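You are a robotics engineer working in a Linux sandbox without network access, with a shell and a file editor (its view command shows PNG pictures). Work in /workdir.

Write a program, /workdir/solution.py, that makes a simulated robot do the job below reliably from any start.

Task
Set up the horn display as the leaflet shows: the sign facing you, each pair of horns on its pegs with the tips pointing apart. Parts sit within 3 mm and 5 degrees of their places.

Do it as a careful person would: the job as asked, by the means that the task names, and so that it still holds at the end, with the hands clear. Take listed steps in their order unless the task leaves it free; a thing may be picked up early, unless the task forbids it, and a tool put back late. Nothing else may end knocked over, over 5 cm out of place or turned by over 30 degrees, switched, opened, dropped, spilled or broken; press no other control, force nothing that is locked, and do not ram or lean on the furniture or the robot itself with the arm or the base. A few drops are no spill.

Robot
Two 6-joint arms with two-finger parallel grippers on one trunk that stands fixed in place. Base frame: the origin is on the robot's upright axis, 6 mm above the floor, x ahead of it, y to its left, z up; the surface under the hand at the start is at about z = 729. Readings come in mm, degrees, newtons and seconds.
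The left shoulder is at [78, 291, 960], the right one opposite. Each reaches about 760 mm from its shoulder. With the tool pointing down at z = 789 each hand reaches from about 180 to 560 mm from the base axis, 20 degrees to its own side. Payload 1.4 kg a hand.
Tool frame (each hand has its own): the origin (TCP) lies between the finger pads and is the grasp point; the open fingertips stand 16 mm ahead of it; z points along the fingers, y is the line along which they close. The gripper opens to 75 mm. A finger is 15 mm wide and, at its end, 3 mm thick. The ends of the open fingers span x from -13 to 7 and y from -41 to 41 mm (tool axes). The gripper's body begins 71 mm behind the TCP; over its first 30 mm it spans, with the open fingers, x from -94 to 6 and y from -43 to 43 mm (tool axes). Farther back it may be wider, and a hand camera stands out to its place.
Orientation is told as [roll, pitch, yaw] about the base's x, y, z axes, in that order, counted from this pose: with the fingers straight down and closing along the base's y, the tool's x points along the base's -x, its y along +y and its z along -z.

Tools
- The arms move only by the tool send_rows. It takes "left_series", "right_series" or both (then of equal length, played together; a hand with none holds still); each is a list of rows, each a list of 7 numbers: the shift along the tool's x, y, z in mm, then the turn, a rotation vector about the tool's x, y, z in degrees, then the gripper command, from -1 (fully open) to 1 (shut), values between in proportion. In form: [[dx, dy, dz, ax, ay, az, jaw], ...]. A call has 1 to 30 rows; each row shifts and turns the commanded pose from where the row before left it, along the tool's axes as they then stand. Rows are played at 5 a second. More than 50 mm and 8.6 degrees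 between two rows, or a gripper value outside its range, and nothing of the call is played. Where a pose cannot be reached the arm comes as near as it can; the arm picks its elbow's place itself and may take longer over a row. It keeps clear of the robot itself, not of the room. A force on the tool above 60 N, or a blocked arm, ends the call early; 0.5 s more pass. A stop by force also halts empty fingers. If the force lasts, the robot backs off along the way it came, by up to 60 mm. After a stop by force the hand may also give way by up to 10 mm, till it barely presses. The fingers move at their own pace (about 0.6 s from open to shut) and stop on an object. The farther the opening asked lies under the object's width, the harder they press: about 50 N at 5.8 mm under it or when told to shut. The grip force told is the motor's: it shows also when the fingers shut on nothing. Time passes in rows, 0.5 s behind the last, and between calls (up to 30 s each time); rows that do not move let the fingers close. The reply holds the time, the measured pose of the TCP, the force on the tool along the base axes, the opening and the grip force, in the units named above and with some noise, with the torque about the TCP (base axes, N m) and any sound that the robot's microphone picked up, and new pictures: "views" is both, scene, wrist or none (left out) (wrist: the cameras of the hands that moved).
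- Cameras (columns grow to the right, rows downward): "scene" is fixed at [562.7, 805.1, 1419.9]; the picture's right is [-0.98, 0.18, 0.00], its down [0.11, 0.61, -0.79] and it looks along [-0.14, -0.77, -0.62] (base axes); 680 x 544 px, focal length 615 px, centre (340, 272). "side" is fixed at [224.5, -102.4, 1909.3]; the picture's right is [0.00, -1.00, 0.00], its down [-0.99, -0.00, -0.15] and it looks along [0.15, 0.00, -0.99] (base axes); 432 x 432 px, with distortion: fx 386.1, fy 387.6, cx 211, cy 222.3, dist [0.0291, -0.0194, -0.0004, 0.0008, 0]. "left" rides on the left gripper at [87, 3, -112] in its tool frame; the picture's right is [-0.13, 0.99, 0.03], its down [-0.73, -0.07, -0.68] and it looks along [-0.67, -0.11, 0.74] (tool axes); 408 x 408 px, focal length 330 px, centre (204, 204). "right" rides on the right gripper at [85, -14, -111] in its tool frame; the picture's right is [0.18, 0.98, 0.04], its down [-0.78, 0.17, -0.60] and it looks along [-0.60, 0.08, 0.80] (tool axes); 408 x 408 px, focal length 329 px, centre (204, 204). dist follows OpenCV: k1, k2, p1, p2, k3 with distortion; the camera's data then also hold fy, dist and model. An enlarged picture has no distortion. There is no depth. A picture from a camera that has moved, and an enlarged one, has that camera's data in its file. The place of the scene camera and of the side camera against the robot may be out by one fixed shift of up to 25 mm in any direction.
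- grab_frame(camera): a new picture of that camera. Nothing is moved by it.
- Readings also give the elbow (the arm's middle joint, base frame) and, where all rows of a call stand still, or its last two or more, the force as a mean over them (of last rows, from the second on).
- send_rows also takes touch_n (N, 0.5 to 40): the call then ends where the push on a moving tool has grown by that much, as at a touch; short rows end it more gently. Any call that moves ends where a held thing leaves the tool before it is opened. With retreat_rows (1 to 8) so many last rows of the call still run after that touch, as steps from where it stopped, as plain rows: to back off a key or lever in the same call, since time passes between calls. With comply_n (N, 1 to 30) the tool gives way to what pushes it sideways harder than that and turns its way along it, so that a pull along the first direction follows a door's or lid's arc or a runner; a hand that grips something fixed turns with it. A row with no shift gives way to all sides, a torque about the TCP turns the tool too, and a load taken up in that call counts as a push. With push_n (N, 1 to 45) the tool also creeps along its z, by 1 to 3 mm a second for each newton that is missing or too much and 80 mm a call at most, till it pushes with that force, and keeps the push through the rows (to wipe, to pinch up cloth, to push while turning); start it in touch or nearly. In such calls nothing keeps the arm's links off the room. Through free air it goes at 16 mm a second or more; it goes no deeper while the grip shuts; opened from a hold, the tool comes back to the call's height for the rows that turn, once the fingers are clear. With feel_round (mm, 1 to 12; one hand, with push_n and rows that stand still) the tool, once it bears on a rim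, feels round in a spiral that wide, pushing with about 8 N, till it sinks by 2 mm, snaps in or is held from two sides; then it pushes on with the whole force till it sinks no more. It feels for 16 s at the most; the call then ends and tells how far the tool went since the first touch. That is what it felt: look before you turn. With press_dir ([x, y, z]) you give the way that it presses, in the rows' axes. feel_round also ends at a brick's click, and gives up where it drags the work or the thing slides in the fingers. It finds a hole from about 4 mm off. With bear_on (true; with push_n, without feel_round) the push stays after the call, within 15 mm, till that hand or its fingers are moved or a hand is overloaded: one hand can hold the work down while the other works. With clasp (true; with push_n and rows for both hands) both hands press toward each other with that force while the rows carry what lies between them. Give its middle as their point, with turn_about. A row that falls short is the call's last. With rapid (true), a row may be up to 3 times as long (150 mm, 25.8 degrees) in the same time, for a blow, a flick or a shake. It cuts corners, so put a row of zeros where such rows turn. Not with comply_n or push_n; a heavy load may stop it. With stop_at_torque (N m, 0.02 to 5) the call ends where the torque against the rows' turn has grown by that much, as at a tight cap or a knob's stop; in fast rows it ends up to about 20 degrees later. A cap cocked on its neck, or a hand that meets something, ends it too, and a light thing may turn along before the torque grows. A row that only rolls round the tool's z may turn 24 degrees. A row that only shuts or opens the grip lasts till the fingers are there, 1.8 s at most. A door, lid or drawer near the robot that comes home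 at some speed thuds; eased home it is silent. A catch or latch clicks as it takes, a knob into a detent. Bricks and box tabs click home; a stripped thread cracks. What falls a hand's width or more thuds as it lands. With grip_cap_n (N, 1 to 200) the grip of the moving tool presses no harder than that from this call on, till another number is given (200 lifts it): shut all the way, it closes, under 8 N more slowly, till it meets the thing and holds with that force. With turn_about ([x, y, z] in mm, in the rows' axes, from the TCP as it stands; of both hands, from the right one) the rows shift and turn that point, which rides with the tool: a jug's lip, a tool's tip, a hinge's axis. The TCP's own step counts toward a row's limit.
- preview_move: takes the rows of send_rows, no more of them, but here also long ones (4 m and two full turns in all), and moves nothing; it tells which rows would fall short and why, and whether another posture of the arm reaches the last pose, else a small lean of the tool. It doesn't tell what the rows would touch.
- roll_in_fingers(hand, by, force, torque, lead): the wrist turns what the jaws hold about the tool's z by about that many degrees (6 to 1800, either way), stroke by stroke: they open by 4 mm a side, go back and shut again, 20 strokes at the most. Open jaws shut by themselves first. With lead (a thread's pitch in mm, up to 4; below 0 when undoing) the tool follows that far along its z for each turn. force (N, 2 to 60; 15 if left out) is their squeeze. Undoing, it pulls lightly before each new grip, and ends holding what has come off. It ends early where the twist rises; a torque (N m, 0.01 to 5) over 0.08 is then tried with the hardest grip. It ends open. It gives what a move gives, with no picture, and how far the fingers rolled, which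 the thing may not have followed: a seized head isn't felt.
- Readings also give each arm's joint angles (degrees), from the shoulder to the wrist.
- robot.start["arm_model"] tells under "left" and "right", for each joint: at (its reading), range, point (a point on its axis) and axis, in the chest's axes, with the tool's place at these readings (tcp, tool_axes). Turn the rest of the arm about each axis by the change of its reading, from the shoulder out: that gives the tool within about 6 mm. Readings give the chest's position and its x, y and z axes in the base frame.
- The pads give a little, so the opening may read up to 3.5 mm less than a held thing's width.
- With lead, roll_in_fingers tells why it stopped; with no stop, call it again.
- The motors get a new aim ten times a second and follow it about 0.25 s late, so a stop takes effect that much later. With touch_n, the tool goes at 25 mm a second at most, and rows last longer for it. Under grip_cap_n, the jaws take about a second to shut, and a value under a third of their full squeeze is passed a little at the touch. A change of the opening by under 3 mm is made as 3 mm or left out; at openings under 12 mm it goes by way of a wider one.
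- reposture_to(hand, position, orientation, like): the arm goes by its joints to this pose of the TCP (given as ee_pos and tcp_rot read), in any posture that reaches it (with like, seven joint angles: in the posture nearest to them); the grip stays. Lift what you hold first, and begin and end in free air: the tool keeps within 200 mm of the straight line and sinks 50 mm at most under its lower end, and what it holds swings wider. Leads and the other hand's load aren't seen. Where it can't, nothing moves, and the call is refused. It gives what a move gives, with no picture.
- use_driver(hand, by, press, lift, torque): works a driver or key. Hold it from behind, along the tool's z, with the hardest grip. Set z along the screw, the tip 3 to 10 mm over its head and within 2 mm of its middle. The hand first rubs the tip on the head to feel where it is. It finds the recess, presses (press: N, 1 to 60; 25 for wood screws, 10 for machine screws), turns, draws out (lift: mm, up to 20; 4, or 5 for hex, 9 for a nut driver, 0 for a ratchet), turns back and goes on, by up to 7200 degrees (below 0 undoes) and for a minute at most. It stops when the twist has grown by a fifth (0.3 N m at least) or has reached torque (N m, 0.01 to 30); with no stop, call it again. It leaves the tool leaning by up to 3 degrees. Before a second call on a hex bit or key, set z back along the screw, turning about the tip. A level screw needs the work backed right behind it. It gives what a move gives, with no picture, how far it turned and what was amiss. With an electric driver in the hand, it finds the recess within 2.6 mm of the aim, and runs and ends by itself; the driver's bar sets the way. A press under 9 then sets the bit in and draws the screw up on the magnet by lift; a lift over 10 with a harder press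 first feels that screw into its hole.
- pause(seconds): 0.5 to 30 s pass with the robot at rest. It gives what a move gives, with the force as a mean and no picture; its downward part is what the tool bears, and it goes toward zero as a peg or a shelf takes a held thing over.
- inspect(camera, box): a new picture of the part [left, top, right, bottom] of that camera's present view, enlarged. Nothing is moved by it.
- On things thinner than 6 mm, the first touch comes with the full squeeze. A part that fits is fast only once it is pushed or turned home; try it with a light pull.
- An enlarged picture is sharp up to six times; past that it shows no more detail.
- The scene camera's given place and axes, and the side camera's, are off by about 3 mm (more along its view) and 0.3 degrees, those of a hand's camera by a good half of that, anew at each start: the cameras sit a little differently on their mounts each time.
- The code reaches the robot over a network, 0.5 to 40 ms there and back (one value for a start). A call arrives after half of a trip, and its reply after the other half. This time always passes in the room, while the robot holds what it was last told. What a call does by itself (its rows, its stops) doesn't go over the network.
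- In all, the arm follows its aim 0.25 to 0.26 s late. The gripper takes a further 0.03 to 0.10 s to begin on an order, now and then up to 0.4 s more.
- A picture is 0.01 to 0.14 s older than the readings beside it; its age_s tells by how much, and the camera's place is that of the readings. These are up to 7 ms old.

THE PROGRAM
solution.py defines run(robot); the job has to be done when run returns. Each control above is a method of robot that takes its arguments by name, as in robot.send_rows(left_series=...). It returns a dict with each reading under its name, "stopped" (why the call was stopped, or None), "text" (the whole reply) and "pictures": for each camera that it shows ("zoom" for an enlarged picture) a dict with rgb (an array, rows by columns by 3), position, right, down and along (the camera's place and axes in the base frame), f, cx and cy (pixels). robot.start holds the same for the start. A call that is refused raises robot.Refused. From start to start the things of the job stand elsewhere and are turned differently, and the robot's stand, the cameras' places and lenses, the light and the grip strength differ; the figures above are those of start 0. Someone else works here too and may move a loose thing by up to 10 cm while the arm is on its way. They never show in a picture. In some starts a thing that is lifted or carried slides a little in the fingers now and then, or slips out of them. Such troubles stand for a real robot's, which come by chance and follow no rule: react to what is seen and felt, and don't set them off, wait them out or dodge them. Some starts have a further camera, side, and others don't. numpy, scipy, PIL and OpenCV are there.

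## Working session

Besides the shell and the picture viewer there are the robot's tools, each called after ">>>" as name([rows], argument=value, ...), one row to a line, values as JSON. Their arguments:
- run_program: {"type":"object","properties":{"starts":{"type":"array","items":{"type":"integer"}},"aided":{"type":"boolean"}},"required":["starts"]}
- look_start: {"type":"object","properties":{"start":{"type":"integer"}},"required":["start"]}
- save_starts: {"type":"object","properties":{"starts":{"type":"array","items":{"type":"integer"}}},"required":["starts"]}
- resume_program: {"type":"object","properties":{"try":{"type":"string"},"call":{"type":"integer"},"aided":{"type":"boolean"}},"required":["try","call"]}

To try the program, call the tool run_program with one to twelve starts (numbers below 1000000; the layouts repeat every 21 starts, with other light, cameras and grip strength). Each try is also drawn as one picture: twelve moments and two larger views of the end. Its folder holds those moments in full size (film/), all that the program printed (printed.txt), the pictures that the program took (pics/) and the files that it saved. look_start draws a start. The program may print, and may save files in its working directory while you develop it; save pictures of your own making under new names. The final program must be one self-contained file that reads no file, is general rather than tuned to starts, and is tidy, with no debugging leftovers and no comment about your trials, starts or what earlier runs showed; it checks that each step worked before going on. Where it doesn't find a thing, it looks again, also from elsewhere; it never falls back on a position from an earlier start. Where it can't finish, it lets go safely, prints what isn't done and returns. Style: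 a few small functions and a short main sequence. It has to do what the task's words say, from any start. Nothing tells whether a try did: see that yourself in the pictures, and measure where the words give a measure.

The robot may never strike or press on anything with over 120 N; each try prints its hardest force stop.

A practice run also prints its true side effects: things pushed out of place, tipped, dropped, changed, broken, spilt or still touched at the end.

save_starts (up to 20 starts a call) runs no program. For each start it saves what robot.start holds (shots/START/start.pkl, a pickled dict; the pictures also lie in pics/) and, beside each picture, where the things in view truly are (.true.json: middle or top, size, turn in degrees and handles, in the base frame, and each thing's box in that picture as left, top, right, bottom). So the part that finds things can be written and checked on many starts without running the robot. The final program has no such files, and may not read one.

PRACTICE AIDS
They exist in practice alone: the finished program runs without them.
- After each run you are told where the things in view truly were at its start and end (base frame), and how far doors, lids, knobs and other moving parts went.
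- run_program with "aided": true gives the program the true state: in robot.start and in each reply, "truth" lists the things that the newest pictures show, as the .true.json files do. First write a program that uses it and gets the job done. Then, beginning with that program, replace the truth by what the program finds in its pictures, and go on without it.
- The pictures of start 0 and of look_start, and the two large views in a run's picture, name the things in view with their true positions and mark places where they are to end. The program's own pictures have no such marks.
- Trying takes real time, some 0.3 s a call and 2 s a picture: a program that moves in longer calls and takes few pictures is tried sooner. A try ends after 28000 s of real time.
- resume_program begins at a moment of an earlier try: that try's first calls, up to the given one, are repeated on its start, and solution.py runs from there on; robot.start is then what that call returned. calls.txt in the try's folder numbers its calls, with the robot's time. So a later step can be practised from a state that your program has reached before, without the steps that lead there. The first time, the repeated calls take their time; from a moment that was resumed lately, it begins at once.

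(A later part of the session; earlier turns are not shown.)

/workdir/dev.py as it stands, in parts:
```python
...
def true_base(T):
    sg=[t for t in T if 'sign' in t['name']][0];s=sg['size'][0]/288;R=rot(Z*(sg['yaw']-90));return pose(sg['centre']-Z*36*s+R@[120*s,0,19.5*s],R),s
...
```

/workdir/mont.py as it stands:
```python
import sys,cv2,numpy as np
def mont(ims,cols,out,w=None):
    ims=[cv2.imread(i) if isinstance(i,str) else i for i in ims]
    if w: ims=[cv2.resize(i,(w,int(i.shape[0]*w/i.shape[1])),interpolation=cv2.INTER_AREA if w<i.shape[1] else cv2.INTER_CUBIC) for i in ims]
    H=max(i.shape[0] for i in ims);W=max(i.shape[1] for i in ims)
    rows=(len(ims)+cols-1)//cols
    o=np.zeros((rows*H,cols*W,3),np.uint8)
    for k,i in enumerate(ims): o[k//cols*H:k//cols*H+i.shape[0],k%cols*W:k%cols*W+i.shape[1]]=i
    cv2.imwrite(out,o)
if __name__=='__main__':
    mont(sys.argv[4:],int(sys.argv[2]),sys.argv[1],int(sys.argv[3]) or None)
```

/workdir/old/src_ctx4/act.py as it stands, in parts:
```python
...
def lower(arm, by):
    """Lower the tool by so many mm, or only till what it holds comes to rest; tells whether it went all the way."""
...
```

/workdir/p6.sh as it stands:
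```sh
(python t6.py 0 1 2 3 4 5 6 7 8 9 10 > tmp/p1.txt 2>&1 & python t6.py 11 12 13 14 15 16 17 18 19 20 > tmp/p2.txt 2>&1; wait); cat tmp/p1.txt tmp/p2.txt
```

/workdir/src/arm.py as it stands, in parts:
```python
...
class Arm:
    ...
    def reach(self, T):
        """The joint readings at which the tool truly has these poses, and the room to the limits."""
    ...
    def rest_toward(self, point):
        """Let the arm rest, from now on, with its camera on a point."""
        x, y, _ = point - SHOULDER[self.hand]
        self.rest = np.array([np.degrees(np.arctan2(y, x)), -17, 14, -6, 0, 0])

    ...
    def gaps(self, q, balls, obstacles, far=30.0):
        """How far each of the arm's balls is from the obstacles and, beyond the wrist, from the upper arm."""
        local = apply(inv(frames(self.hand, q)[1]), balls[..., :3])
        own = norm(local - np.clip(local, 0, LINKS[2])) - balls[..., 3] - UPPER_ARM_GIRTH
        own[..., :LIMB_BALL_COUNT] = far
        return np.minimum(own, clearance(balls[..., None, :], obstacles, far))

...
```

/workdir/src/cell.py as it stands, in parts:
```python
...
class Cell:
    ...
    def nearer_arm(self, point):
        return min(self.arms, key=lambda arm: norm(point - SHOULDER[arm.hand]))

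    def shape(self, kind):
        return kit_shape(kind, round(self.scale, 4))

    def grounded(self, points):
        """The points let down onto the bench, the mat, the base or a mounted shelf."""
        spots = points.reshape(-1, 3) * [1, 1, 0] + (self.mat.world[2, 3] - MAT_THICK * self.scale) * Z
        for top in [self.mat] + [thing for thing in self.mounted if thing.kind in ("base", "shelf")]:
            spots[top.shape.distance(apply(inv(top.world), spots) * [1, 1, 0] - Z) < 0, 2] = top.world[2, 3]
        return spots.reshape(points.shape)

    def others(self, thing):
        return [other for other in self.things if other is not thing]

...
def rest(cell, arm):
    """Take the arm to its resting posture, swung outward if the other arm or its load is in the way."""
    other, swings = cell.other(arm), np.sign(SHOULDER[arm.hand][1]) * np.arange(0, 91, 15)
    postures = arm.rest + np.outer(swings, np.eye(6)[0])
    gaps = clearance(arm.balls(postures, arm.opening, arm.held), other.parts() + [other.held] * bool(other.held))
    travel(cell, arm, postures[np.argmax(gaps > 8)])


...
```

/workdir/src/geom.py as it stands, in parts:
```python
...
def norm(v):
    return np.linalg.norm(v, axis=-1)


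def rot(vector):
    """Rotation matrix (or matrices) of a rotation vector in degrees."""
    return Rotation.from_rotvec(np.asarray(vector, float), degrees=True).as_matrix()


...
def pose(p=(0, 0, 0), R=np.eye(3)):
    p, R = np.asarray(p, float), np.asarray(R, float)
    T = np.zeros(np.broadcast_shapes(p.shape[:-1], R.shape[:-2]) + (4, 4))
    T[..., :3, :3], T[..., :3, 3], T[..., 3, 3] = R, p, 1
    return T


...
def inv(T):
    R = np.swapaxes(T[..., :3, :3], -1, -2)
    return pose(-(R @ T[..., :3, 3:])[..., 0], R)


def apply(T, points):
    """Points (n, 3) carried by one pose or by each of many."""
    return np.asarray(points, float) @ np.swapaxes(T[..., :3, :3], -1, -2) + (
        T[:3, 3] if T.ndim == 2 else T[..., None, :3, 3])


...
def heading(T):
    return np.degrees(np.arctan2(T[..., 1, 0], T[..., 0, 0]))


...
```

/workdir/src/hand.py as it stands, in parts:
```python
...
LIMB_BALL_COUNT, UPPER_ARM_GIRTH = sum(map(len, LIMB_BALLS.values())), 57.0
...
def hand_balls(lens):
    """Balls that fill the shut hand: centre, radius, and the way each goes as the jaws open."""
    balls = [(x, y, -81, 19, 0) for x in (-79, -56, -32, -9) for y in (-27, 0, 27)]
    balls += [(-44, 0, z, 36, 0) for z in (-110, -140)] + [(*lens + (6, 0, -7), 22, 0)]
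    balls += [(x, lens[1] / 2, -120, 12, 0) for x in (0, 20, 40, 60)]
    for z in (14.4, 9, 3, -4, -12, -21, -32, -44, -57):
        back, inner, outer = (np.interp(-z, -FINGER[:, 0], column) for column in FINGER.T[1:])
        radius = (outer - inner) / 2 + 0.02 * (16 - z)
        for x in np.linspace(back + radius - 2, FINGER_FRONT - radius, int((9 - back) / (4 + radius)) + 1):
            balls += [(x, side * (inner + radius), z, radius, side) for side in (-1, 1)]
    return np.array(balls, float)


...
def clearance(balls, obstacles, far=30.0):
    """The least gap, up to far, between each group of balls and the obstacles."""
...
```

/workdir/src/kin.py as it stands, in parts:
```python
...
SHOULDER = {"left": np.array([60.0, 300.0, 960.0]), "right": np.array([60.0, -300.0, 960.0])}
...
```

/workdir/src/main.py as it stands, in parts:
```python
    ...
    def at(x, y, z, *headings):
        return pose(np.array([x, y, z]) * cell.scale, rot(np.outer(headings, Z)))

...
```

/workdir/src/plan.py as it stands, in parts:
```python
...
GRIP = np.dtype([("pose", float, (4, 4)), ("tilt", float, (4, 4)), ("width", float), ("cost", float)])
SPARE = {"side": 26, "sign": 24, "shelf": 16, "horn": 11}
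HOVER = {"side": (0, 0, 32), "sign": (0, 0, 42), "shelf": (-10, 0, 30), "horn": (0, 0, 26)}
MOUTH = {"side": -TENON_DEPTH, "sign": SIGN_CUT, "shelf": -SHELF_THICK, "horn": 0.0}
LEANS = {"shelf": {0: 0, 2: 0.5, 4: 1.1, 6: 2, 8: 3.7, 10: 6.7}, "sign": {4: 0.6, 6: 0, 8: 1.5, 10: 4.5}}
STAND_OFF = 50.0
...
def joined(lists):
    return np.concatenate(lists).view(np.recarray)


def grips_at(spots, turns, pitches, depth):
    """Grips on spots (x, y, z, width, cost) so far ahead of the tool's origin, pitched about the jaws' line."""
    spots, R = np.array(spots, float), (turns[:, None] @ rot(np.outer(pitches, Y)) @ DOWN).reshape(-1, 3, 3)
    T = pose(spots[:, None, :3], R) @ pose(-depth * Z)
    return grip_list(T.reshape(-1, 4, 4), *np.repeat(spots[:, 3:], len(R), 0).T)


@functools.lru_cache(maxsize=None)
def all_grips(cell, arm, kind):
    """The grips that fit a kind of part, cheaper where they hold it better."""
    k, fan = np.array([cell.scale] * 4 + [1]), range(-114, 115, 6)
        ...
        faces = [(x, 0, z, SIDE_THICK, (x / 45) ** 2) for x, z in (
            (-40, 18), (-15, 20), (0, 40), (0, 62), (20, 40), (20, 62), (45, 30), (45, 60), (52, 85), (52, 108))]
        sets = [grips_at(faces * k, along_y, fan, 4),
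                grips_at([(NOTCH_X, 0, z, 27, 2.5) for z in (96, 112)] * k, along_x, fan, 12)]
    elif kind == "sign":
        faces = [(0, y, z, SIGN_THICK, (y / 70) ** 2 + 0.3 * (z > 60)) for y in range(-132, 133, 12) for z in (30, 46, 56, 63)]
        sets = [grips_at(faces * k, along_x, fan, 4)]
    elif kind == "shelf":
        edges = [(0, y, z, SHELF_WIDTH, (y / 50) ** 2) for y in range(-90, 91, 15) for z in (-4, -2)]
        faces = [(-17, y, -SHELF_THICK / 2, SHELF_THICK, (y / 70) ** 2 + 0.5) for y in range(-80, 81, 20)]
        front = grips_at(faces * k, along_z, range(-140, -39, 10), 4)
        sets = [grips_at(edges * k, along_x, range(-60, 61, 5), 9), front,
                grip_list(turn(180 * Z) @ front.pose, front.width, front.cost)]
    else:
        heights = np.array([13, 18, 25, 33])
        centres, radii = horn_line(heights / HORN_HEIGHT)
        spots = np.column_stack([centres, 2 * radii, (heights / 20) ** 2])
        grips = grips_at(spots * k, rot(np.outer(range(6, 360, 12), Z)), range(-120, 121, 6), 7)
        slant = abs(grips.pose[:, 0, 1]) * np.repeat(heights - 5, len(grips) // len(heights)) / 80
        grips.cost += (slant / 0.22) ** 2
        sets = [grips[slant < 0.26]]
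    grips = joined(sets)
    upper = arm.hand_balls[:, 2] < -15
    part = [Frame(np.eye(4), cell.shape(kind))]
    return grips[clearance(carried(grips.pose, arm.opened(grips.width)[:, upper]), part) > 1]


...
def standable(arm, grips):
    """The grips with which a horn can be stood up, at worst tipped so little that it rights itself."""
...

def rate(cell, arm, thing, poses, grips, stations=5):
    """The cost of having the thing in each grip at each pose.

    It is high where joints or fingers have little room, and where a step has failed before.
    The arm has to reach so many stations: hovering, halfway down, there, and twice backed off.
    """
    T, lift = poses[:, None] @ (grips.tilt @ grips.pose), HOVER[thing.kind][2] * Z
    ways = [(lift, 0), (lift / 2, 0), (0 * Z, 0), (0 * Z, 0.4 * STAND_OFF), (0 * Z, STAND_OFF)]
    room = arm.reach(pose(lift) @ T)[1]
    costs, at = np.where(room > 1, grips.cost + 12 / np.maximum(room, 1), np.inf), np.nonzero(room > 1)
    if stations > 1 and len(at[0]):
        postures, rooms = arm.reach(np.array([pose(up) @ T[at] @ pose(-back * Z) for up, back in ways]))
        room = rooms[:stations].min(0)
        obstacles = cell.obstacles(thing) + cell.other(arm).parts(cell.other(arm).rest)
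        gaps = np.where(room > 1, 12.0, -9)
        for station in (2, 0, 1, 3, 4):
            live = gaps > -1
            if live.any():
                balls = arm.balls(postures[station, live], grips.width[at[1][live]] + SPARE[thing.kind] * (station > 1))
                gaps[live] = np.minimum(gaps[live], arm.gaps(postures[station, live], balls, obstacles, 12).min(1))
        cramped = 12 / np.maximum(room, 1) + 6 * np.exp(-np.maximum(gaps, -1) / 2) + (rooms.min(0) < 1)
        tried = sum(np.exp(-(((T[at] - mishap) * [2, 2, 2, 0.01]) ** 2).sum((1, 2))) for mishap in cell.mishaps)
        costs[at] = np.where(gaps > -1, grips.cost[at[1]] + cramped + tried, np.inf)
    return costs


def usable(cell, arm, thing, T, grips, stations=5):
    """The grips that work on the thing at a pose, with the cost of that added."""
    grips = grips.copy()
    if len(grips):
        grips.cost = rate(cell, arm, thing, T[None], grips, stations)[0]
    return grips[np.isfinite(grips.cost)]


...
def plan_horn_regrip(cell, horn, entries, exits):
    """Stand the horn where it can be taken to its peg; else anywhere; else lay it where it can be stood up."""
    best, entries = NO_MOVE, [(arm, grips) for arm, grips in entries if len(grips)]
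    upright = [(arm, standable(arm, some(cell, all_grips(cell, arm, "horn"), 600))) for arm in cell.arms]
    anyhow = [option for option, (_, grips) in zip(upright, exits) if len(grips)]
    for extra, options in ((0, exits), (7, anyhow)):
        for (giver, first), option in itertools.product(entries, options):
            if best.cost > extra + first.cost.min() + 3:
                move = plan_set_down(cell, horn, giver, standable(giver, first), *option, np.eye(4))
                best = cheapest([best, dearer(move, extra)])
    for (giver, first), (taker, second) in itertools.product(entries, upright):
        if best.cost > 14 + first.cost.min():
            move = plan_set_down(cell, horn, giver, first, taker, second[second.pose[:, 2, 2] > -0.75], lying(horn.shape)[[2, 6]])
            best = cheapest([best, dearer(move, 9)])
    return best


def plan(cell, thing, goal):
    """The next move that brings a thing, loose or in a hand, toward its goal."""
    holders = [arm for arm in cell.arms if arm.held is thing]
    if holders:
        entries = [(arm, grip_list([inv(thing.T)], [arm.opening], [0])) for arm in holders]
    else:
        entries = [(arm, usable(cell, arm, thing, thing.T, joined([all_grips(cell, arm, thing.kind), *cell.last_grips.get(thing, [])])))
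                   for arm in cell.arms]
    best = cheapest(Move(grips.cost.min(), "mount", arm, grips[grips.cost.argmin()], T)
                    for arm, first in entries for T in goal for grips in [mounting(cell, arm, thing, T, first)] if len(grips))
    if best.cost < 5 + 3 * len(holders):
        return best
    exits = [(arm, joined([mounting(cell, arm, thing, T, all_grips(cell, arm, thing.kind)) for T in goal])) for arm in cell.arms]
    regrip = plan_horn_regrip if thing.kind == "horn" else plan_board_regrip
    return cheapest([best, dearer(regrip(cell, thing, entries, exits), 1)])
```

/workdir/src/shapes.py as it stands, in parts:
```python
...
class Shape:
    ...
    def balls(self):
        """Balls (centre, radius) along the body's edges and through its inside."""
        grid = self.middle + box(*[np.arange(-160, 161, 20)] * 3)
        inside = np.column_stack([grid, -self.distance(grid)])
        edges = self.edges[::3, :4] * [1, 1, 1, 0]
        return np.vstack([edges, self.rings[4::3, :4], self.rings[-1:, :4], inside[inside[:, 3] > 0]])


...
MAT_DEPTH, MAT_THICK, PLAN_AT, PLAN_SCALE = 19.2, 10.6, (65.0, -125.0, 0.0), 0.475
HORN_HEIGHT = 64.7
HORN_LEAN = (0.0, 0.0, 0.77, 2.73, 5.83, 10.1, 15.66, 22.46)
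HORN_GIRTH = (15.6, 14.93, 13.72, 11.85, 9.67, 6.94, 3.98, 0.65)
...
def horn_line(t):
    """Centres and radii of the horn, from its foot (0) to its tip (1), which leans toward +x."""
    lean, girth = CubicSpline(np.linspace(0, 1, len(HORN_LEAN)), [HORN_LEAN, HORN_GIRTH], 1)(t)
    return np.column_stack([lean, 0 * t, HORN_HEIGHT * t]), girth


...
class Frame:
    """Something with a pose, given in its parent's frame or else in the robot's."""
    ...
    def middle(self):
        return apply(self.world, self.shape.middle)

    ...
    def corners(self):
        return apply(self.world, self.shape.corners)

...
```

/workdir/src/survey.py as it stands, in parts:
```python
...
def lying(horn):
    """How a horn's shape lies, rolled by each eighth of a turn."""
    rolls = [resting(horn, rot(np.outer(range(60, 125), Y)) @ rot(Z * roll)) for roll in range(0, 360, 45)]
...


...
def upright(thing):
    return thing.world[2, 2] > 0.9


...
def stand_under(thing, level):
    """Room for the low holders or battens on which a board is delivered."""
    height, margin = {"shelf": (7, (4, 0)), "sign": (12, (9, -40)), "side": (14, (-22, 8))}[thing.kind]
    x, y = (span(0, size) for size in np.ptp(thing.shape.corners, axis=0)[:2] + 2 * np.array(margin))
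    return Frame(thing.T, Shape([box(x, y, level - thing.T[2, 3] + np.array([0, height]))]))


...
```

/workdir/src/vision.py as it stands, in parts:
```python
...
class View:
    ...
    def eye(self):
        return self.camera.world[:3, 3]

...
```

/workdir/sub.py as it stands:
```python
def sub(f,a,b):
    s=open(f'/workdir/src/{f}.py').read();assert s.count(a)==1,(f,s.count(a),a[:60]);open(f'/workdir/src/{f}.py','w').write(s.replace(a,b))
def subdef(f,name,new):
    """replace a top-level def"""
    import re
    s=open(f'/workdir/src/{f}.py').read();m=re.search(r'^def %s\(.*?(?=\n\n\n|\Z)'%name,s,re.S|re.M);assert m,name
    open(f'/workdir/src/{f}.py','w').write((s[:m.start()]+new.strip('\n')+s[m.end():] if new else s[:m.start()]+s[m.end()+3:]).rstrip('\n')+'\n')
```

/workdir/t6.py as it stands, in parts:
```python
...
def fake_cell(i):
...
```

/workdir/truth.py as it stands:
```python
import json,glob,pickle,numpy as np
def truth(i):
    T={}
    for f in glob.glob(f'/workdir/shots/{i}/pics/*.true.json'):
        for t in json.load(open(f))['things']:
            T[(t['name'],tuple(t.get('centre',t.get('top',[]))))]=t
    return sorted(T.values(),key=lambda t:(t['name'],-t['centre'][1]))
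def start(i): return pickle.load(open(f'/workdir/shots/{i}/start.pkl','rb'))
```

```bash
cd /workdir && cat > tmp/a.py <<'E'
from dev import *
np.set_printoptions(precision=0,suppress=True,linewidth=200)
for l in range(21):
  for i in (l,l+21,l+42):
    if i>43: continue
    T=truth(i);B,s=true_base(T);o=[];rs=[]
    for t in T:
        if 'horn' in t['name']:
            c=np.array(t['centre']);r=min(norm(c[:2]-S[:2]) for S in SHOULDER.values());b=apply(inv(B),c);rs.append(r)
            if t['tilt']>20: o.append('(%d,%d)b(%d,%d)r%d t%d y%d'%(*c[:2],*b[:2],r,t['tilt'],t['yaw']))
    print(i,'B',B[:2,3],'%.0f'%heading(B),'r %d..%d'%(min(rs),max(rs)),*o)
E
python - < tmp/a.py
```

```text
0 B [ 542. -138.] -7 r 355..652 (508,369)b(-95,499)r453 t111 y-162 (663,-549)b(170,-392)r652 t83 y-96
21 B [ 542. -138.] -7 r 355..676 (530,370)b(-73,502)r475 t99 y78 (669,-595)b(182,-437)r676 t103 y84
42 B [ 542. -138.] -7 r 355..645 (504,361)b(-98,490)r448 t111 y-162 (656,-547)b(163,-391)r645 t83 y-96
1 B [560. -53.] -4 r 306..616
22 B [560. -53.] -4 r 306..616
43 B [560. -53.] -4 r 306..616
2 B [ 474. -182.] -6 r 292..526
23 B [ 474. -182.] -6 r 292..526
3 B [ 466. -101.] -8 r 262..504 (272,-565)b(-127,-486)r339 t103 y-61
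24 B [ 466. -101.] -8 r 262..504 (280,-575)b(-118,-495)r352 t111 y-35
4 B [470. -61.] -9 r 273..484
25 B [470. -61.] -9 r 273..484
5 B [ 461. -194.] -10 r 260..534 (593,267)b(49,476)r534 t111 y-178
26 B [ 461. -194.] -10 r 260..535 (594,265)b(50,474)r535 t111 y-178
6 B [ 554. -122.] -10 r 305..646 (470,384)b(-170,483)r418 t111 y141
27 B [ 554. -122.] -10 r 305..646 (452,398)b(-191,494)r404 t99 y-107
7 B [505. 136.] 11 r 254..621
28 B [505. 136.] 11 r 254..621
8 B [ 424. -222.] -12 r 244..549 (346,282)b(-180,476)r286 t110 y134 (440,280)b(-88,494)r380 t99 y-124
29 B [ 424. -222.] -12 r 244..549 (357,276)b(-168,473)r297 t97 y7 (439,275)b(-88,489)r379 t99 y-108
9 B [493.  18.] -4 r 288..559 (583,-498)b(125,-508)r559 t97 y-83
30 B [493.  18.] -4 r 288..575 (611,-467)b(151,-475)r575 t97 y-172
10 B [585.  61.] 11 r 272..676
31 B [585.  61.] 11 r 273..676
11 B [ 507. -144.] -10 r 292..709 (759,177)b(192,360)r709 t97 y-177
32 B [ 507. -144.] -10 r 292..704 (754,179)b(187,361)r704 t99 y163
12 B [490. -76.] -13 r 172..606 (607,-398)b(186,-287)r555 t97 y-176 (287,-552)b(-91,-509)r339 t97 y68
33 B [490. -76.] -13 r 172..606 (588,-420)b(172,-313)r541 t107 y41 (276,-526)b(-107,-486)r312 t103 y-76
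13 B [459. -94.] -3 r 242..562 (398,381)b(-85,471)r347 t99 y96 (291,375)b(-192,459)r242 t111 y145 (552,-573)b(117,-473)r562 t97 y113
34 B [459. -93.] -3 r 249..562 (388,373)b(-95,461)r336 t110 y-148 (299,370)b(-184,454)r249 t107 y149 (552,-572)b(117,-473)r562 t99 y85
14 B [546.  -1.] 2 r 295..693 (702,395)b(169,389)r648 t111 y115 (747,-391)b(187,-397)r693 t107 y119
35 B [546.  -1.] 2 r 295..685 (719,421)b(187,415)r670 t97 y-113 (738,-400)b(177,-405)r685 t110 y120
15 B [489.  58.] 4 r 229..575 (302,-428)b(-220,-472)r273 t99 y-83
36 B [489.  58.] 4 r 229..575 (305,-425)b(-217,-469)r275 t103 y9
16 B [455. -10.] 5 r 193..556 (614,351)b(190,346)r556 t110 y73
37 B [455. -10.] 5 r 193..553 (613,325)b(187,320)r553 t103 y35
17 B [ 468. -110.] -10 r 226..594
38 B [ 468. -110.] -10 r 226..594
18 B [511.  30.] 2 r 294..551
39 B [511.  30.] 2 r 294..551
19 B [529. -37.] -1 r 360..575
40 B [529. -37.] -1 r 360..575
20 B [534.  19.] 1 r 322..603
41 B [534.  19.] 1 r 322..603
```

```bash
cd /workdir && cat > tmp/a.py <<'E'
from t6 import *
c=fake_cell(11);c.things=c.things[:1];c.unknown=[];arm=c.arms[0]
for a in c.arms: a.rest_toward(c.base.middle);rest(c,a)
h=Frame(np.eye(4),c.shape('horn'),kind='horn');L=lying(h.shape);G=all_grips(c,arm,'horn');print(len(G))
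S=G.copy();S.pose=S.pose@pose(-4.5*Z)
print([round(np.degrees(np.arccos(T[2,2]))) for T in L])
for name,g in (('now',G),('shallow',joined([G,S]))):
  print(name)
  for r in (240,260,280,300,550,600,630,650,670,690,710):
    o=[]
    for roll in (2,4,7):
        s=''
        for yaw in range(0,360,15):
            p=c.grounded(np.array([[60+r*.96,300+r*.28,0]]))[0];h.T=pose(p,rot(Z*(yaw+16)))@L[roll]
            u=usable(c,arm,h,h.T,g);st=standable(arm,u)
            s+='#' if len(st) and st.cost.min()<9 else '+' if len(u) and u.cost.min()<9 else '-' if len(u) else '.'
        o.append(s)
    print(r,*o)
E
time python - < tmp/a.py
```

```text
3784
[83, 88, 98, 102, 104, 102, 98, 88]
now
240 #########++++++######### ++#+#+###++++++#######++ #########+++++##########
260 #########+++++########## ++++++###+++++#######+++ ##########++++##########
280 ##########++++########## ++++++####++++######++++ ###########+############
300 ####++#####+############ +++++++###+++#######++++ ########################
550 ++++++++++########++++++ +++++++++#########++++++ ++++++++###########+++++
600 +...+......######......+ ....+....+#######....... ++++++.++########....+++
630 ...........#####........ ..........######-....... +++++....#######-.....++
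650 ...........-###......... ...........###++........ ...++.....######.......-
670 ..............-......... ...........#+--......... ..........####..........
690 ........................ ...........--........... ...........#-...........
710 ........................ ........................ ........................
shallow
240 #########++++++######### #########++++++######### ##########++++##########
260 ##########++++########## ####++###+++++########## ##########+++###########
280 ##########+++########### ####++####++++########## ########################
300 ###########+############ ###++++###+++########### ########################
550 +++++++++##########+++++ ++++++++##########++++++ ++++++++############++++
600 +++++++++#########++++++ ...++++++#########+++++. ++++++++###########+++++
630 ....++--.-#######...++.. ....+----########+----.. +++++++++#########-+++++
650 ..........#######....... .....-.-.+#######.-..... ...+++-.-########...-+++
670 ..........###-#-........ ..........#####--....... ....+-...-#####--.....+.
690 ...........--........... ..........+##........... ....+.....###-..........
710 ........................ ........................ ...........-............
real	1m18.364s
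user	1m16.881s
sys	0m0.301s
```

```bash
cd /workdir
cat > tmp/a.py <<'E'
from sub import *
sub('shapes','HORN_HEIGHT = 64.7\n','HORN_FOOT, HORN_HEIGHT = 1.0, 64.7\n')
sub('shapes','0 * t, HORN_HEIGHT * t]','0 * t, HORN_FOOT + HORN_HEIGHT * t]')
sub('plan','''        heights = np.array([13, 18, 25, 33])
        centres, radii = horn_line(heights / HORN_HEIGHT)
        spots = np.column_stack([centres, 2 * radii, (heights / 20) ** 2])
        grips = grips_at(spots * k, rot(np.outer(range(6, 360, 12), Z)), range(-120, 121, 6), 7)
        slant = abs(grips.pose[:, 0, 1]) * np.repeat(heights - 5, len(grips) // len(heights)) / 80
        grips.cost += (slant / 0.22) ** 2
        sets = [grips[slant < 0.26]]
''','''        sets = [horn_grips(cell, (13, 18, 25, 33), 120, 7)]
        sets += [horn_grips(cell, (8, 17, 27), 156, depth) for depth in (11, 14, 17) if pinches]
''')
sub('plan','''@functools.lru_cache(maxsize=None)
def all_grips(cell, arm, kind):
    """The grips that fit a kind of part, cheaper where they hold it better."""''','''def horn_grips(cell, heights, fan, depth):
    """Grips all round a horn at some heights, dearer where the fingers might squeeze it out."""
    heights = np.array(heights)
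    centres, radii = horn_line(heights / HORN_HEIGHT)
    spots = np.column_stack([centres * cell.scale, 2 * radii * cell.scale, (heights / 20) ** 2])
    grips = grips_at(spots, rot(np.outer(range(6, 360, 12), Z)), range(-fan, fan + 1, 6), depth)
    slant = abs(grips.pose[:, 0, 1]) * np.repeat(heights - 5, len(grips) // len(heights)) / 80
    grips.cost += (slant / 0.22) ** 2 + ((depth - 7) / 4) ** 2
    return grips[slant < 0.26]


@functools.lru_cache(maxsize=None)
def all_grips(cell, arm, kind, pinches=False):
    """The grips that fit a kind of part, cheaper where they hold it better; pinches are with the fingertips."""''')
sub('plan','''def rate(cell, arm, thing, poses, grips, stations=5):''','''def aside(thing, T, part):
    """How far the open hand stands off a grip T, so that its lower finger clears the bench beside a lying horn."""
    share = np.clip(1.6 * T[..., 2, 1], -0.85, 0.85) * (part[..., 2, 2] < 0.5) * (thing.kind == "horn")
    return pose(np.multiply.outer(share * SPARE[thing.kind] / 2, Y))


def rate(cell, arm, thing, poses, grips, stations=5):''')
sub('plan','''        postures, rooms = arm.reach(np.array([pose(up) @ T[at] @ pose(-back * Z) for up, back in ways]))
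''','''        there = T[at] @ aside(thing, T[at], poses[at[0]])
        postures, rooms = arm.reach(np.array([pose(up) @ there @ pose(-back * Z) for up, back in ways]))
''')
sub('plan','''        entries = [(arm, usable(cell, arm, thing, thing.T, joined([all_grips(cell, arm, thing.kind), *cell.last_grips.get(thing, [])])))
                   for arm in cell.arms]
''','''        entries = [(arm, usable(cell, arm, thing, thing.T, joined(
            [all_grips(cell, arm, thing.kind, not upright(thing)), *cell.last_grips.get(thing, [])]))) for arm in cell.arms]
''')
sub('plan','lying(horn.shape)[[2, 6]])','lying(horn.shape)[1:])')
E
python - < tmp/a.py
cat > tmp/a.py <<'E'
from t6 import *
c=fake_cell(11);c.things=c.things[:1];c.unknown=[];arm=c.arms[0]
for a in c.arms: a.rest_toward(c.base.middle);rest(c,a)
h=Frame(np.eye(4),c.shape('horn'),kind='horn');L=lying(h.shape);g=all_grips(c,arm,'horn',True);print(len(g))
for r in (630,670,690,710,725):
    for roll in (2,4):
        s=''
        for yaw in range(0,360,20):
            p=c.grounded(np.array([[60+r*.96,300+r*.28,0]]))[0];h.T=pose(p,rot(Z*(yaw+16)))@L[roll]
            u=usable(c,arm,h,h.T,g)
            if len(u):
                b=u[u.cost.argmin()];P=apply(inv(b.pose),h.shape.rings[:,:3]);s+='%3.0f/%-3.0f'%(b.cost,P[norm(P[:,:2]).argmin(),2])
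            else: s+='   .   '
        print(r,s)
E
time python - < tmp/a.py
```

```text
15870
630   2/10   2/10   2/10   4/11   7/14   7/14   7/14   5/11   4/12   3/12   3/7    2/12   4/12   6/14   7/14   7/14   4/11   2/10 
630   2/10   2/10   2/10   4/10   5/14   6/14   6/14   5/14   2/11   2/11   2/11   2/11   5/14   6/14   7/14   5/14   4/10   2/10 
670   2/10   2/10   4/10   8/13   9/17  10/14  11/14   8/14   5/12   6/15    .      .    11/15  10/14  13/17  10/14   8/14   4/10 
670   2/10   2/10   3/10   6/14   7/14   8/14  10/14   6/11   5/11   5/11   6/11   8/14   9/14   9/14  10/14  10/14   9/16   5/13 
690   4/10   3/10   6/13   9/17  13/17  13/17  13/17  10/14  10/15  15/17    .      .    15/18  14/17  13/17  10/14   9/17   4/10 
690   3/10   5/10   5/13   9/16  10/17  13/17  11/14   8/11   7/15  10/8     .      .    12/14  13/17  13/14  13/14   9/17   5/13 
710   5/13   7/13   8/13  12/13  13/17  19/17    .      .    15/17    .      .      .    16/17    .      .      .    13/17   7/13 
710   5/13   6/10   7/13  10/13  11/14  13/14  16/17  13/17  13/14    .      .      .      .    15/17  16/17  14/17  13/17   7/13 
725   6/13    .    11/16  13/16    .      .      .      .      .      .      .      .      .      .      .      .      .    10/13 
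725   6/13    .     9/10  13/16  13/17  18/17  17/17  16/17    .      .      .      .      .      .      .      .    17/17  13/16 
real	0m16.105s
user	0m15.523s
sys	0m0.242s
```

```bash
cd /workdir && cp tmp/a.py tmp/b.py && cat > tmp/a.py <<'E'
from sub import *
subdef('plan','horn_grips','''
def horn_grips(cell, height, fan, depth):
    """Grips all round a horn at some height, square to its bend."""
    (centre, lower), (radius, _) = horn_line(np.array([height, height - 7]) / HORN_HEIGHT)
    bend = rot(np.degrees(np.arctan2(centre[0] - lower[0], 7)) * Y)
    spot = (*centre * cell.scale, 2 * radius * cell.scale, (height / 20) ** 2 + ((depth - 7) / 4) ** 2)
    return grips_at([spot], bend @ rot(np.outer(range(6, 360, 12), Z)), range(-fan, fan + 1, 6), depth)
''')
sub('plan','''        sets = [horn_grips(cell, (13, 18, 25, 33), 120, 7)]
        sets += [horn_grips(cell, (8, 17, 27), 156, depth) for depth in (11, 14, 17) if pinches]
''','''        sets = [horn_grips(cell, height, 120, 7) for height in (12, 17, 24, 31)]
        sets += [horn_grips(cell, height, 156, depth) for height in (8, 18, 29, 42) for depth in (11, 14, 17) if pinches]
''')
E
python - < tmp/a.py; sed -i 's/(630,670,690,710,725)/(690,710,725)/' tmp/b.py; python - < tmp/b.py; time bash p6.sh
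```

```text
22024
690   4/10   3/10   6/13   9/17  13/17  13/17  13/17  10/14   9/14  11/14  14/17  12/14  13/17  14/17  13/17  10/14   9/17   4/10 
690   3/10   4/10   5/13   9/16  10/17   9/14   9/14   8/11   7/12   7/12   8/12   7/12   9/15   9/14   9/14  10/14   9/11   5/13 
710   5/13   7/13   8/13  12/13  13/17  18/17  17/17  14/17    .      .      .    17/17  22/17  18/17  16/17  17/17  13/17   7/13 
710   5/13   6/10   7/13  10/13  11/14  11/14   9/11   9/11   8/12   9/12    .    11/15  10/12  10/11  10/11  11/14  12/14   7/13 
725   6/13    .    11/16  13/16    .      .    18/17  18/18    .      .      .    18/17    .      .    18/17  19/17  27/16  10/13 
725   6/13    .     9/10  13/16  12/14  12/14  12/14  10/11  10/15  12/15    .    14/15  10/15  10/11  10/11  12/14  12/14  13/16 
0 sidLh4R0 sidRh6Lh3R0 sheR2 sheR3(y-29 p25 t-0 st8 q5 24) sigRh13L7(y125 p90 t10 st4 q5 -82) Ls4L2 Rs4R2 L3 Ls6R2 Ls4L2 R2 _Ls9L2 R2 R2 L5 _Rs19Rs6R2 t17
1 sidRh4L0 sidLh7R0 sheR2 sheR5(y-18 p40 t6 st5 q5 35) sigRh8L4(y81 p90 t6 st15 q5 -84) Ls5L2 R2 L3 Ls5R2 R2 R3 L3 Ls5L2 R2 R3 R2 t13
2 sidR4 sidLh4R0 sheR2 sheR2(y-13 p15 t-0 st38 q5 14) sigR1(y12 p24 t6 st37 q5 23) R3 R2 R3 Ls5R2 Ls5L2 R2 R2 R2 R2 L2 Ls5R2 t12
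3 sidLh4R0 sidR4 sheR2 sheR3(y1 p15 t-0 st26 q5 13) sigR2(y-24 p12 t6 st27 q5 9) R2 R2 Ls4L2 Ls6R2 R2 R2 R2 R2 L2 _Rs9R2 L2 t12
4 sidLh5R0 sidR4 sheL2 sheR2(y18 p40 t-0 st77 q5 35) sigR5(y-58 p6 t6 st25 q5 3) L2 R2 Ls5L2 R3 R2 R2 L4 L2 R2 L2 L3 t9
5 sidR3 sidLh5R0 sheR1 sheR2(y14 p15 t-0 st52 q5 14) sigR1(y0 p18 t6 st49 q5 17) R2 R3 Ls5L2 Rs4R2 R2 R2 _Ls8L2 R2 R3 L2 R2 t12
6 sidRh4L0 sidRh6Lh4R0 sheR2 sheR7(y32 p20 t-8 st5 q5 15) sigFAIL[ 434. -101.] L2 Ls5R2 R2 Ls6R2 L2 R2 _Ls9R2 R2 R2 R2 Ls4L2 t19
7 sidL2 sidLh5R1 sheL2 sheL3(y-47 p25 t-0 st37 q5 -23) sigL3(y0 p18 t6 st7 q5 -15) L2 L2 Rs6R3 Ls4L2 L2 L2 R2 L3 Rs5L2 R2 R2 t10
8 sidR4 sidR4 sheR1 sheFAIL[ 216. -345.] sigR1(y-12 p18 t6 st80 q5 17) L2 R2 R2 Ls5R2 R3 R2 _Ls22Ls10L2 _Ls16Ls7R2 R2 R2 R3 t20
9 sidRh5L0 sidLh5R0 sheR2 sheL3(y-19 p40 t-0 st11 q5 -38) sigLh5R0(y-100 p66 t6 st49 q5 62) R2 R2 L2 L3 L2 L2 R2 R2 L2 _Rs8R2 L2 t13
10 sidRh4L0 sidLh5R0 sheL2 sheRh8L4(y-35 p45 t-6 st6 q5 -38) sigRh9L2(y99 p84 t6 st34 q5 -80) L2 Rs5R2 R4 R3 Ls4L2 R4 L4 L2 Ls4L2 R2 L2 t13
11 sidLh4R1 sidRh6Lh3R0 sheR1 sheR2(y2 p20 t-0 st11 q5 18) sigR4(y0 p18 t8 st11 q5 15) L2 R2 R2 Rs4R2 L2 Ls5R2 _Ls19R2 R2 L5 R2 L2 t15
12 sidLh5R1 sidR4 sheR2 sheR2(y32 p25 t-0 st41 q5 21) sigR6(y-84 p0 t6 st20 q5 -2) L2 L2 _Rs10R3 L2 L2 _Rs11R2 Rs5R2 R3 L2 R2 R2 t13
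13 sidLh5R0 sidR4 sheL2 sheR2(y31 p20 t-0 st48 q5 18) sigR2(y-12 p12 t6 st25 q5 10) L3 R2 L2 Rs5R2 _Ls10L2 Ls4L2 _L9 R2 R2 _Rs14R2 R3 t17
14 sidRh5L0 sidLh5R0 sheR2 sheL5(y-35 p45 t-6 st10 q5 -39) sigRh6L2(y87 p84 t6 st29 q5 -80) L2 L3 _Ls11L2 L3 R2 R2 R3 R3 L2 _FAIL[ 747. -391.] R2 t12
15 sidRh5L0 sidLh5R0 sheR2 sheL2(y-18 p40 t-0 st43 q5 -37) sigLh5R1(y-83 p78 t6 st37 q5 74) Ls5L2 L3 R2 L2 L2 Ls4L2 L2 R2 R2 R2 _Rs12R2 t15
16 sidL5 sidR6 sheR2 sheL3(y-18 p40 t-0 st63 q5 -33) sigRh6L1(y98 p78 t6 st126 q5 -73) L3 R2 R2 Rs4R2 _Ls13L2 R2 R2 R2 L2 L2 L2 t13
17 sidLh5R0 sidR4 sheR2 sheR3(y32 p30 t-0 st76 q5 27) sigR2(y-36 p12 t6 st42 q5 9) Rs4R2 R2 R2 Ls4R2 R2 R2 R5 L4 L2 Ls4L2 L2 t11
18 sidLh6R2 sidRh5L1 sheL2 sheL2(y-18 p45 t-0 st24 q5 -42) sigLh5R1(y-84 p78 t6 st26 q5 75) L2 Rs5R2 Rs5R2 L2 Ls4L2 R2 L2 R2 R2 L2 L2 t13
19 sidRh5L0 sidLh4R0 sheL1 sheL4(y-19 p50 t-4 st5 q5 -44) sigRh5L1(y84 p78 t6 st15 q5 -74) R2 R4 L2 L3 L4 L3 R2 R2 L3 R2 L2 t10
20 sidRh6L0 sidR0 sheR2 sheL4(y-18 p45 t-2 st9 q5 -41) sigLh6R1(y-81 p78 t6 st14 q5 75) Rs5R2 R3 R2 Ls5L2 L2 L2 R2 L3 R2 L2 R2 t10
real	2m31.264s
user	4m34.950s
sys	0m3.341s
```

```bash
cd /workdir && cat > tmp/a.py <<'E'
from t6 import *
np.set_printoptions(precision=1,suppress=True,linewidth=200)
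c=fake_cell(8)
for a in c.arms: a.rest_toward(c.base.middle);rest(c,a)
for t in c.things:
    if t.kind in('shelf','sign','side'): print(t.kind,t.middle,heading(t.T).round(),t.corners[:,0].min().round())
t=[t for t in c.things if t.kind=='shelf' and t.middle[1]<-300][0];arm=c.arms[1]
c.things=[x for x in c.things if x is t or x.kind not in('side','shelf')]
g=all_grips(c,arm,'shelf');T=t.T@g.pose;q,room=arm.reach(T);print(len(g),(room>1).sum())
ok=np.flatnonzero(room>1);b=arm.balls(q[ok],g.width[ok]+16)
names={'own':[], 'stand':c.fixtures[:1],'bench':c.fixtures[1:],'things':c.others(t),'unk':c.unknown}
G={k:(arm.gaps(q[ok],b,[],12) if k=='own' else clearance(b[...,None,:],v,12)) for k,v in names.items()}
tot=np.min([v.min(1) for v in G.values()],0)
for i in np.argsort(-tot)[:14]:
    print(g.pose[ok[i],:3,3],T[ok[i],:3,2]*10,q[ok[i]].round(),room[ok[i]].round(),{k:(round(float(v[i].min())),int(v[i].argmin())) for k,v in G.items() if v[i].min()<3})
print(LIMB_BALL_COUNT,arm.hand_balls[12:20])
E
python - < tmp/a.py; cat selfdata.py; python mont.py tmp/m.jpg 2 680 shots/8/pics/000_scene.png shots/8/pics/000_side.png 2>&1 | tail -1
```

```text
shelf [287. -26. 765.] 168.0 232.0
shelf [ 216. -345.  765.] 168.0 161.0
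sign [ 306. -197.  784.] 168.0 273.0
side [478.  -38.  826.8] 168.0 412.0
side [ 395.  -414.   826.8] 168.0 329.0
1276 893
[  0.  -90.3   7. ] [  0.   0. -10.] [ 25.   9.  61. -70.  -0.  53.] 24.0 {'things': (-4, 104)}
[  0.  -75.3   7. ] [  0.   0. -10.] [ 22.   8.  63. -70.  -0.  56.] 22.0 {'stand': (0, 117), 'things': (-4, 104)}
[ -0.  -73.7   6.9] [ 0.4  1.7 -9.8] [ 13.   2.  67. -73.   9.  64.] 18.0 {'stand': (-1, 117), 'things': (-4, 116)}
[ -0.  -74.5   7. ] [  0.2   0.9 -10. ] [ 18.   5.  65. -72.   4.  60.] 20.0 {'stand': (0, 117), 'things': (-4, 116)}
[  0.  -60.2   7. ] [  0.   0. -10.] [ 18.   6.  64. -71.  -0.  60.] 21.0 {'stand': (-2, 117), 'things': (-4, 104)}
[ -0.  -59.4   7. ] [  0.2   0.9 -10. ] [ 13.   3.  66. -72.   5.  64.] 19.0 {'stand': (-3, 117), 'things': (-4, 116)}
[ -0.  -58.6   6.9] [ 0.4  1.7 -9.8] [  9.   1.  68. -73.   9.  69.] 17.0 {'stand': (-4, 117), 'things': (-4, 116)}
[ -0.  -89.5   7. ] [  0.2   0.9 -10. ] [ 22.   6.  63. -72.   4.  56.] 22.0 {'stand': (2, 117), 'things': (-4, 116)}
[ -0.  -88.7   6.9] [ 0.4  1.7 -9.8] [ 17.   4.  66. -74.   9.  60.] 19.0 {'stand': (1, 117), 'things': (-4, 116)}
[  0.  -45.2   7. ] [  0.   0. -10.] [ 14.   5.  66. -71.  -0.  64.] 19.0 {'stand': (-5, 117), 'things': (-4, 104)}
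[ -0.  -57.9   6.7] [ 0.5  2.5 -9.7] [  4.  -0.  69. -73.  14.  74.] 16.0 {'stand': (-5, 117), 'things': (-5, 116)}
[ -0.  -72.9   6.7] [ 0.5  2.5 -9.7] [  9.   1.  69. -74.  14.  69.] 16.0 {'stand': (-2, 117), 'things': (-5, 116)}
[ -0.  -88.    6.7] [ 0.5  2.5 -9.7] [ 13.   2.  68. -76.  14.  64.] 17.0 {'stand': (0, 117), 'things': (-5, 116)}
[ -0.  -88.7   4.8] [ 0.4  1.7 -9.8] [ 17.   4.  66. -75.   9.  60.] 19.0 {'stand': (1, 117), 'things': (-6, 116)}
11 [[ -44.     0.  -110.    36.     0. ]
 [ -44.     0.  -140.    36.     0. ]
 [  83.6   -6.2 -115.1   22.     0. ]
 [   0.    -3.1 -120.    12.     0. ]
 [  20.    -3.1 -120.    12.     0. ]
 [  40.    -3.1 -120.    12.     0. ]
 [  60.    -3.1 -120.    12.     0. ]
 [  -4.7   -1.5   14.4    1.5   -1. ]]
from dev import *
import re
FREE={'left':[],'right':[]};HIT={'left':[],'right':[]};why=collections.Counter()
for run in ('018_start2','018_start7'):
  for h,a,q,b,t in pickle.load(open(f'runs/{run}/prev.pkl','rb')):
    Q=np.linspace(a,q,31);m=re.search(r'\(row (\d+): ([^;]*)',t)
    if not m:
        why[t[:25]]+=1
        if 'every row' in t: FREE[h].append(q)
        continue
    k=int(m.group(1));why[m.group(2)[:40]]+=1
    if 'body' in m.group(2): FREE[h].append(Q[k-1]);HIT[h].append(Q[k])
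for D in (FREE,HIT):
    for h in D: D[h]=np.array(D[h])
```

View /workdir/tmp/m.jpg

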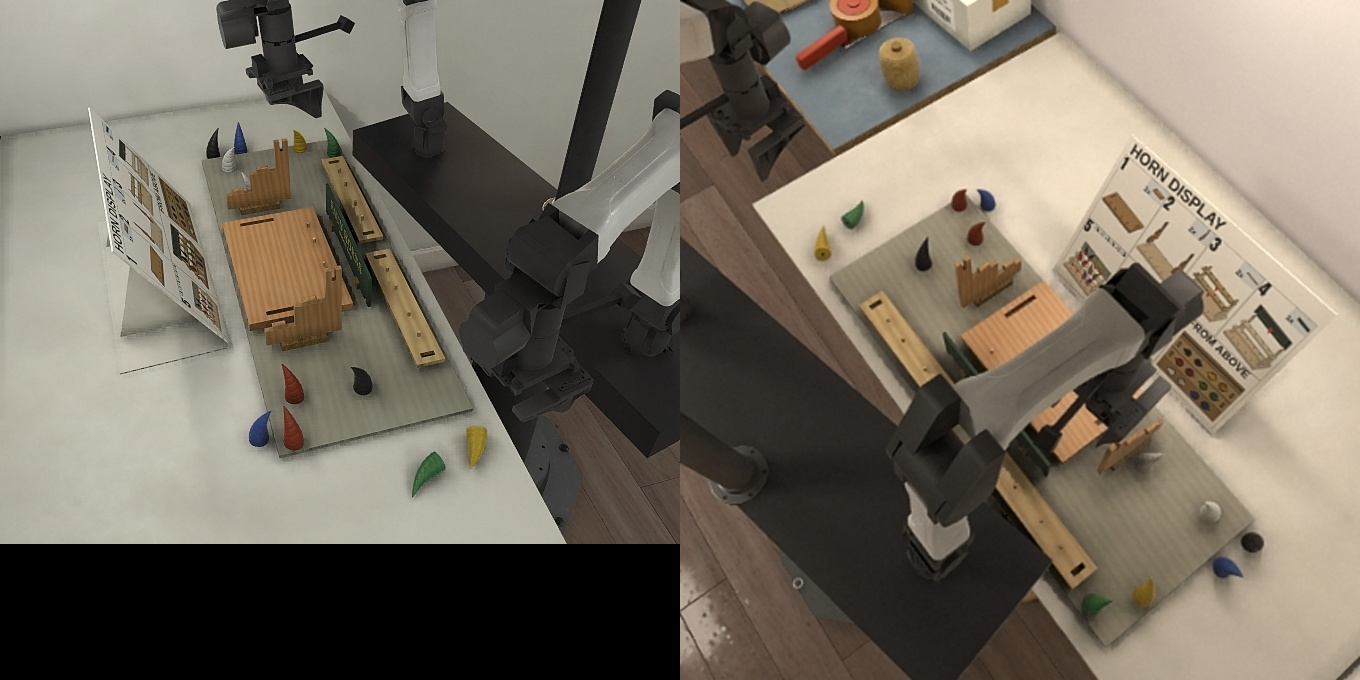

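```bash
cd /workdir && cat > tmp/a.py <<'E'
from sub import *
sub('plan','"shelf": 16, "horn": 11}','"shelf": 9, "horn": 11}')
sub('plan','"sign": {4: 0.6, 6: 0, 8: 1.5, 10: 4.5}}','"sign": {4: 0.6, 6: 0, 8: 1, 10: 2.5, 12: 4.5, 14: 7, 16: 11}}')
sub('hand','+ 0.02 * (16 - z)','+ 0.01 * (16 - z)')
sub('plan','for y in range(-90, 91, 15) for z in (-4, -2)]','for y in range(-105, 106, 15) for z in (-4, -2)]')
E
python - < tmp/a.py; (N=5 python t6.py 0 6 1 & N=5 python t6.py 10 8 27 29; wait)
cat > tmp/a.py <<'E'
from t6 import *
np.set_printoptions(precision=1,suppress=True,linewidth=200)
for i in (14,8):
  c=fake_cell(i)
  for a in c.arms: a.rest_toward(c.base.middle);rest(c,a)
  for h in c.things:
    if h.kind=='horn' and not upright(h):
        arm=c.nearer_arm(h.middle);g=all_grips(c,arm,'horn',True);u=usable(c,arm,h,h.T,g)
        print(i,h.middle,h.T[:3,2],len(u),len(u) and u.cost.min(),np.sort([norm(o.middle-h.middle) for o in c.others(h)])[:2],len(c.bare_spots))
E
python - < tmp/a.py
```

```text
10 sidRh4L0 sidLh5R0 sheL7 sheRh14L4(y-35 p45 t-6 st6 q5 -38) sigRh9L4(y99 p72 t8 st10 q5 -70) t13
0 sidLh4R0 sidFAIL[ 529. -338.] sheR6 sheR9(y0 p0 t-6 st1 q5 -2) sigRh10L5(y125 p90 t10 st4 q5 -82) t20
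8 sidR4 sidR4 sheR7 sheFAIL[ 216. -345.] sigR1(y-12 p18 t6 st80 q5 17) t15
6 sidRh4L0 sidRh6Lh4R0 sheR5 sheR7(y19 p50 t-0 st20 q5 47) sigR25(y-61 p6 t16 st1 q5 1) t20
27 sidLh4R1 sidRh7Lh2R0 sheR5 sheR7(y19 p45 t-0 st11 q5 43) sigLh15R6(y-110 p60 t12 st9 q5 60) t20
1 sidRh4L0 sidLh7R0 sheR7 sheR10(y-32 p40 t6 st9 q5 36) sigRh8L4(y81 p90 t6 st15 q5 -84) t22
29 sidR4 sidR4 sheR7 sheFAIL[ 216. -345.] sigR1(y-12 p18 t6 st80 q5 17) t16
14 [701.9 395.  742.9] [-1.  -0.1 -0.2] 90 3.7884954994802365 [101.2 202.6] 723
14 [ 746.9 -391.1  742.9] [ 0.9 -0.3 -0.2] 13 7.665181545456298 [179.9 230. ] 723
8 [345.9 281.9 750. ] [-1.  -0.1 -0.2] 825 1.5864733394052832 [ 94.2 210.3] 710
8 [440.1 279.9 747.9] [ 0.9 -0.3 -0.1] 883 1.4870321137011584 [ 94.2 184.9] 710
```

```bash
cd /workdir && cat > tmp/a.py <<'E'
from sub import *
sub('survey','"shelf": (7, (4, 0))','"shelf": (4, (0, 0))')
E
python - < tmp/a.py; cat > tmp/a.py <<'E'
from t6 import *
np.set_printoptions(precision=1,suppress=True,linewidth=200)
for i in (8,29):
  c=fake_cell(i)
  for a in c.arms: a.rest_toward(c.base.middle);rest(c,a)
  t=[t for t in c.things if t.kind=='shelf' and t.middle[1]<-300][0];arm=c.arms[1]
  c.things=[x for x in c.things if x is t or x.kind not in('side','shelf')]
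  g=all_grips(c,arm,'shelf');T=t.T@g.pose;q,room=arm.reach(T);ok=np.flatnonzero(room>1)
  names={'own':[], 'stand':c.fixtures[:1],'bench':c.fixtures[1:],'things':c.others(t),'unk':c.unknown};G={}
  for s,(up,back) in enumerate([(30,0),(0,0),(0,20),(0,50)]):
    q=arm.reach(pose(up*Z)@T[ok]@pose(-back*Z))[0];b=arm.balls(q,g.width[ok]+9*(s>0))
    for k,v in names.items(): G[k+str(s)]=arm.gaps(q,b,[],12) if k=='own' else clearance(b[...,None,:],v,12)
  tot=np.min([v.min(1) for v in G.values()],0);print(c.scale,t.middle)
  for i in np.argsort(-tot)[:6]:
    print(g.pose[ok[i],:3,3],T[ok[i],:3,2]*10,q[i].round(),{k:(round(float(v[i].min()),1),int(v[i].argmin())) for k,v in G.items() if v[i].min()<2})
print(arm.hand_balls[[104-11,116-11,117-11]])
E
python - < tmp/a.py
```

```text
1.0034722222222223 [ 216. -345.  765.]
[  0.  -91.9   6.9] [-0.4 -1.7 -9.8] [ 33.   7.  50. -50.  -7.  45.] {'things1': (-2.0, 108), 'things2': (0.0, 108)}
[  0.  -91.1   7. ] [ -0.2  -0.9 -10. ] [ 29.   2.  53. -52.  -4.  49.] {'things1': (-2.0, 108), 'things2': (1.0, 96)}
[  0.  -90.3   7. ] [  0.   0. -10.] [ 25.  -2.  56. -54.  -0.  53.] {'things1': (-2.0, 108)}
[ -0.  -89.5   7. ] [  0.2   0.9 -10. ] [ 20.  -6.  59. -55.   4.  57.] {'things1': (-2.0, 118)}
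[ -0.  -88.7   6.9] [ 0.4  1.7 -9.8] [ 15.  -9.  61. -56.   9.  63.] {'things1': (-2.0, 120)}
[ -0.  -88.    6.7] [ 0.5  2.5 -9.7] [  9. -12.  63. -57.  14.  68.] {'things1': (-2.0, 120)}
1.0034722222222223 [ 216. -345.  765.]
[  0.  -91.9   6.9] [-0.4 -1.7 -9.8] [ 33.   7.  50. -50.  -7.  45.] {'things1': (-2.0, 108), 'things2': (0.0, 108)}
[  0.  -91.1   7. ] [ -0.2  -0.9 -10. ] [ 29.   2.  53. -52.  -4.  49.] {'things1': (-2.0, 108), 'things2': (1.0, 96)}
[  0.  -90.3   7. ] [  0.   0. -10.] [ 25.  -2.  56. -54.  -0.  53.] {'things1': (-2.0, 108)}
[ -0.  -89.5   7. ] [  0.2   0.9 -10. ] [ 20.  -6.  59. -55.   4.  57.] {'things1': (-2.0, 118)}
[ -0.  -88.7   6.9] [ 0.4  1.7 -9.8] [ 15.  -9.  61. -56.   9.  63.] {'things1': (-2.0, 120)}
[ -0.  -88.    6.7] [ 0.5  2.5 -9.7] [  9. -12.  63. -57.  14.  68.] {'things1': (-2.0, 120)}
[[-14.9 -13.  -44.   10.2  -1. ]
 [-31.7 -15.5 -57.   12.1  -1. ]
 [-31.7  15.5 -57.   12.1   1. ]]
```

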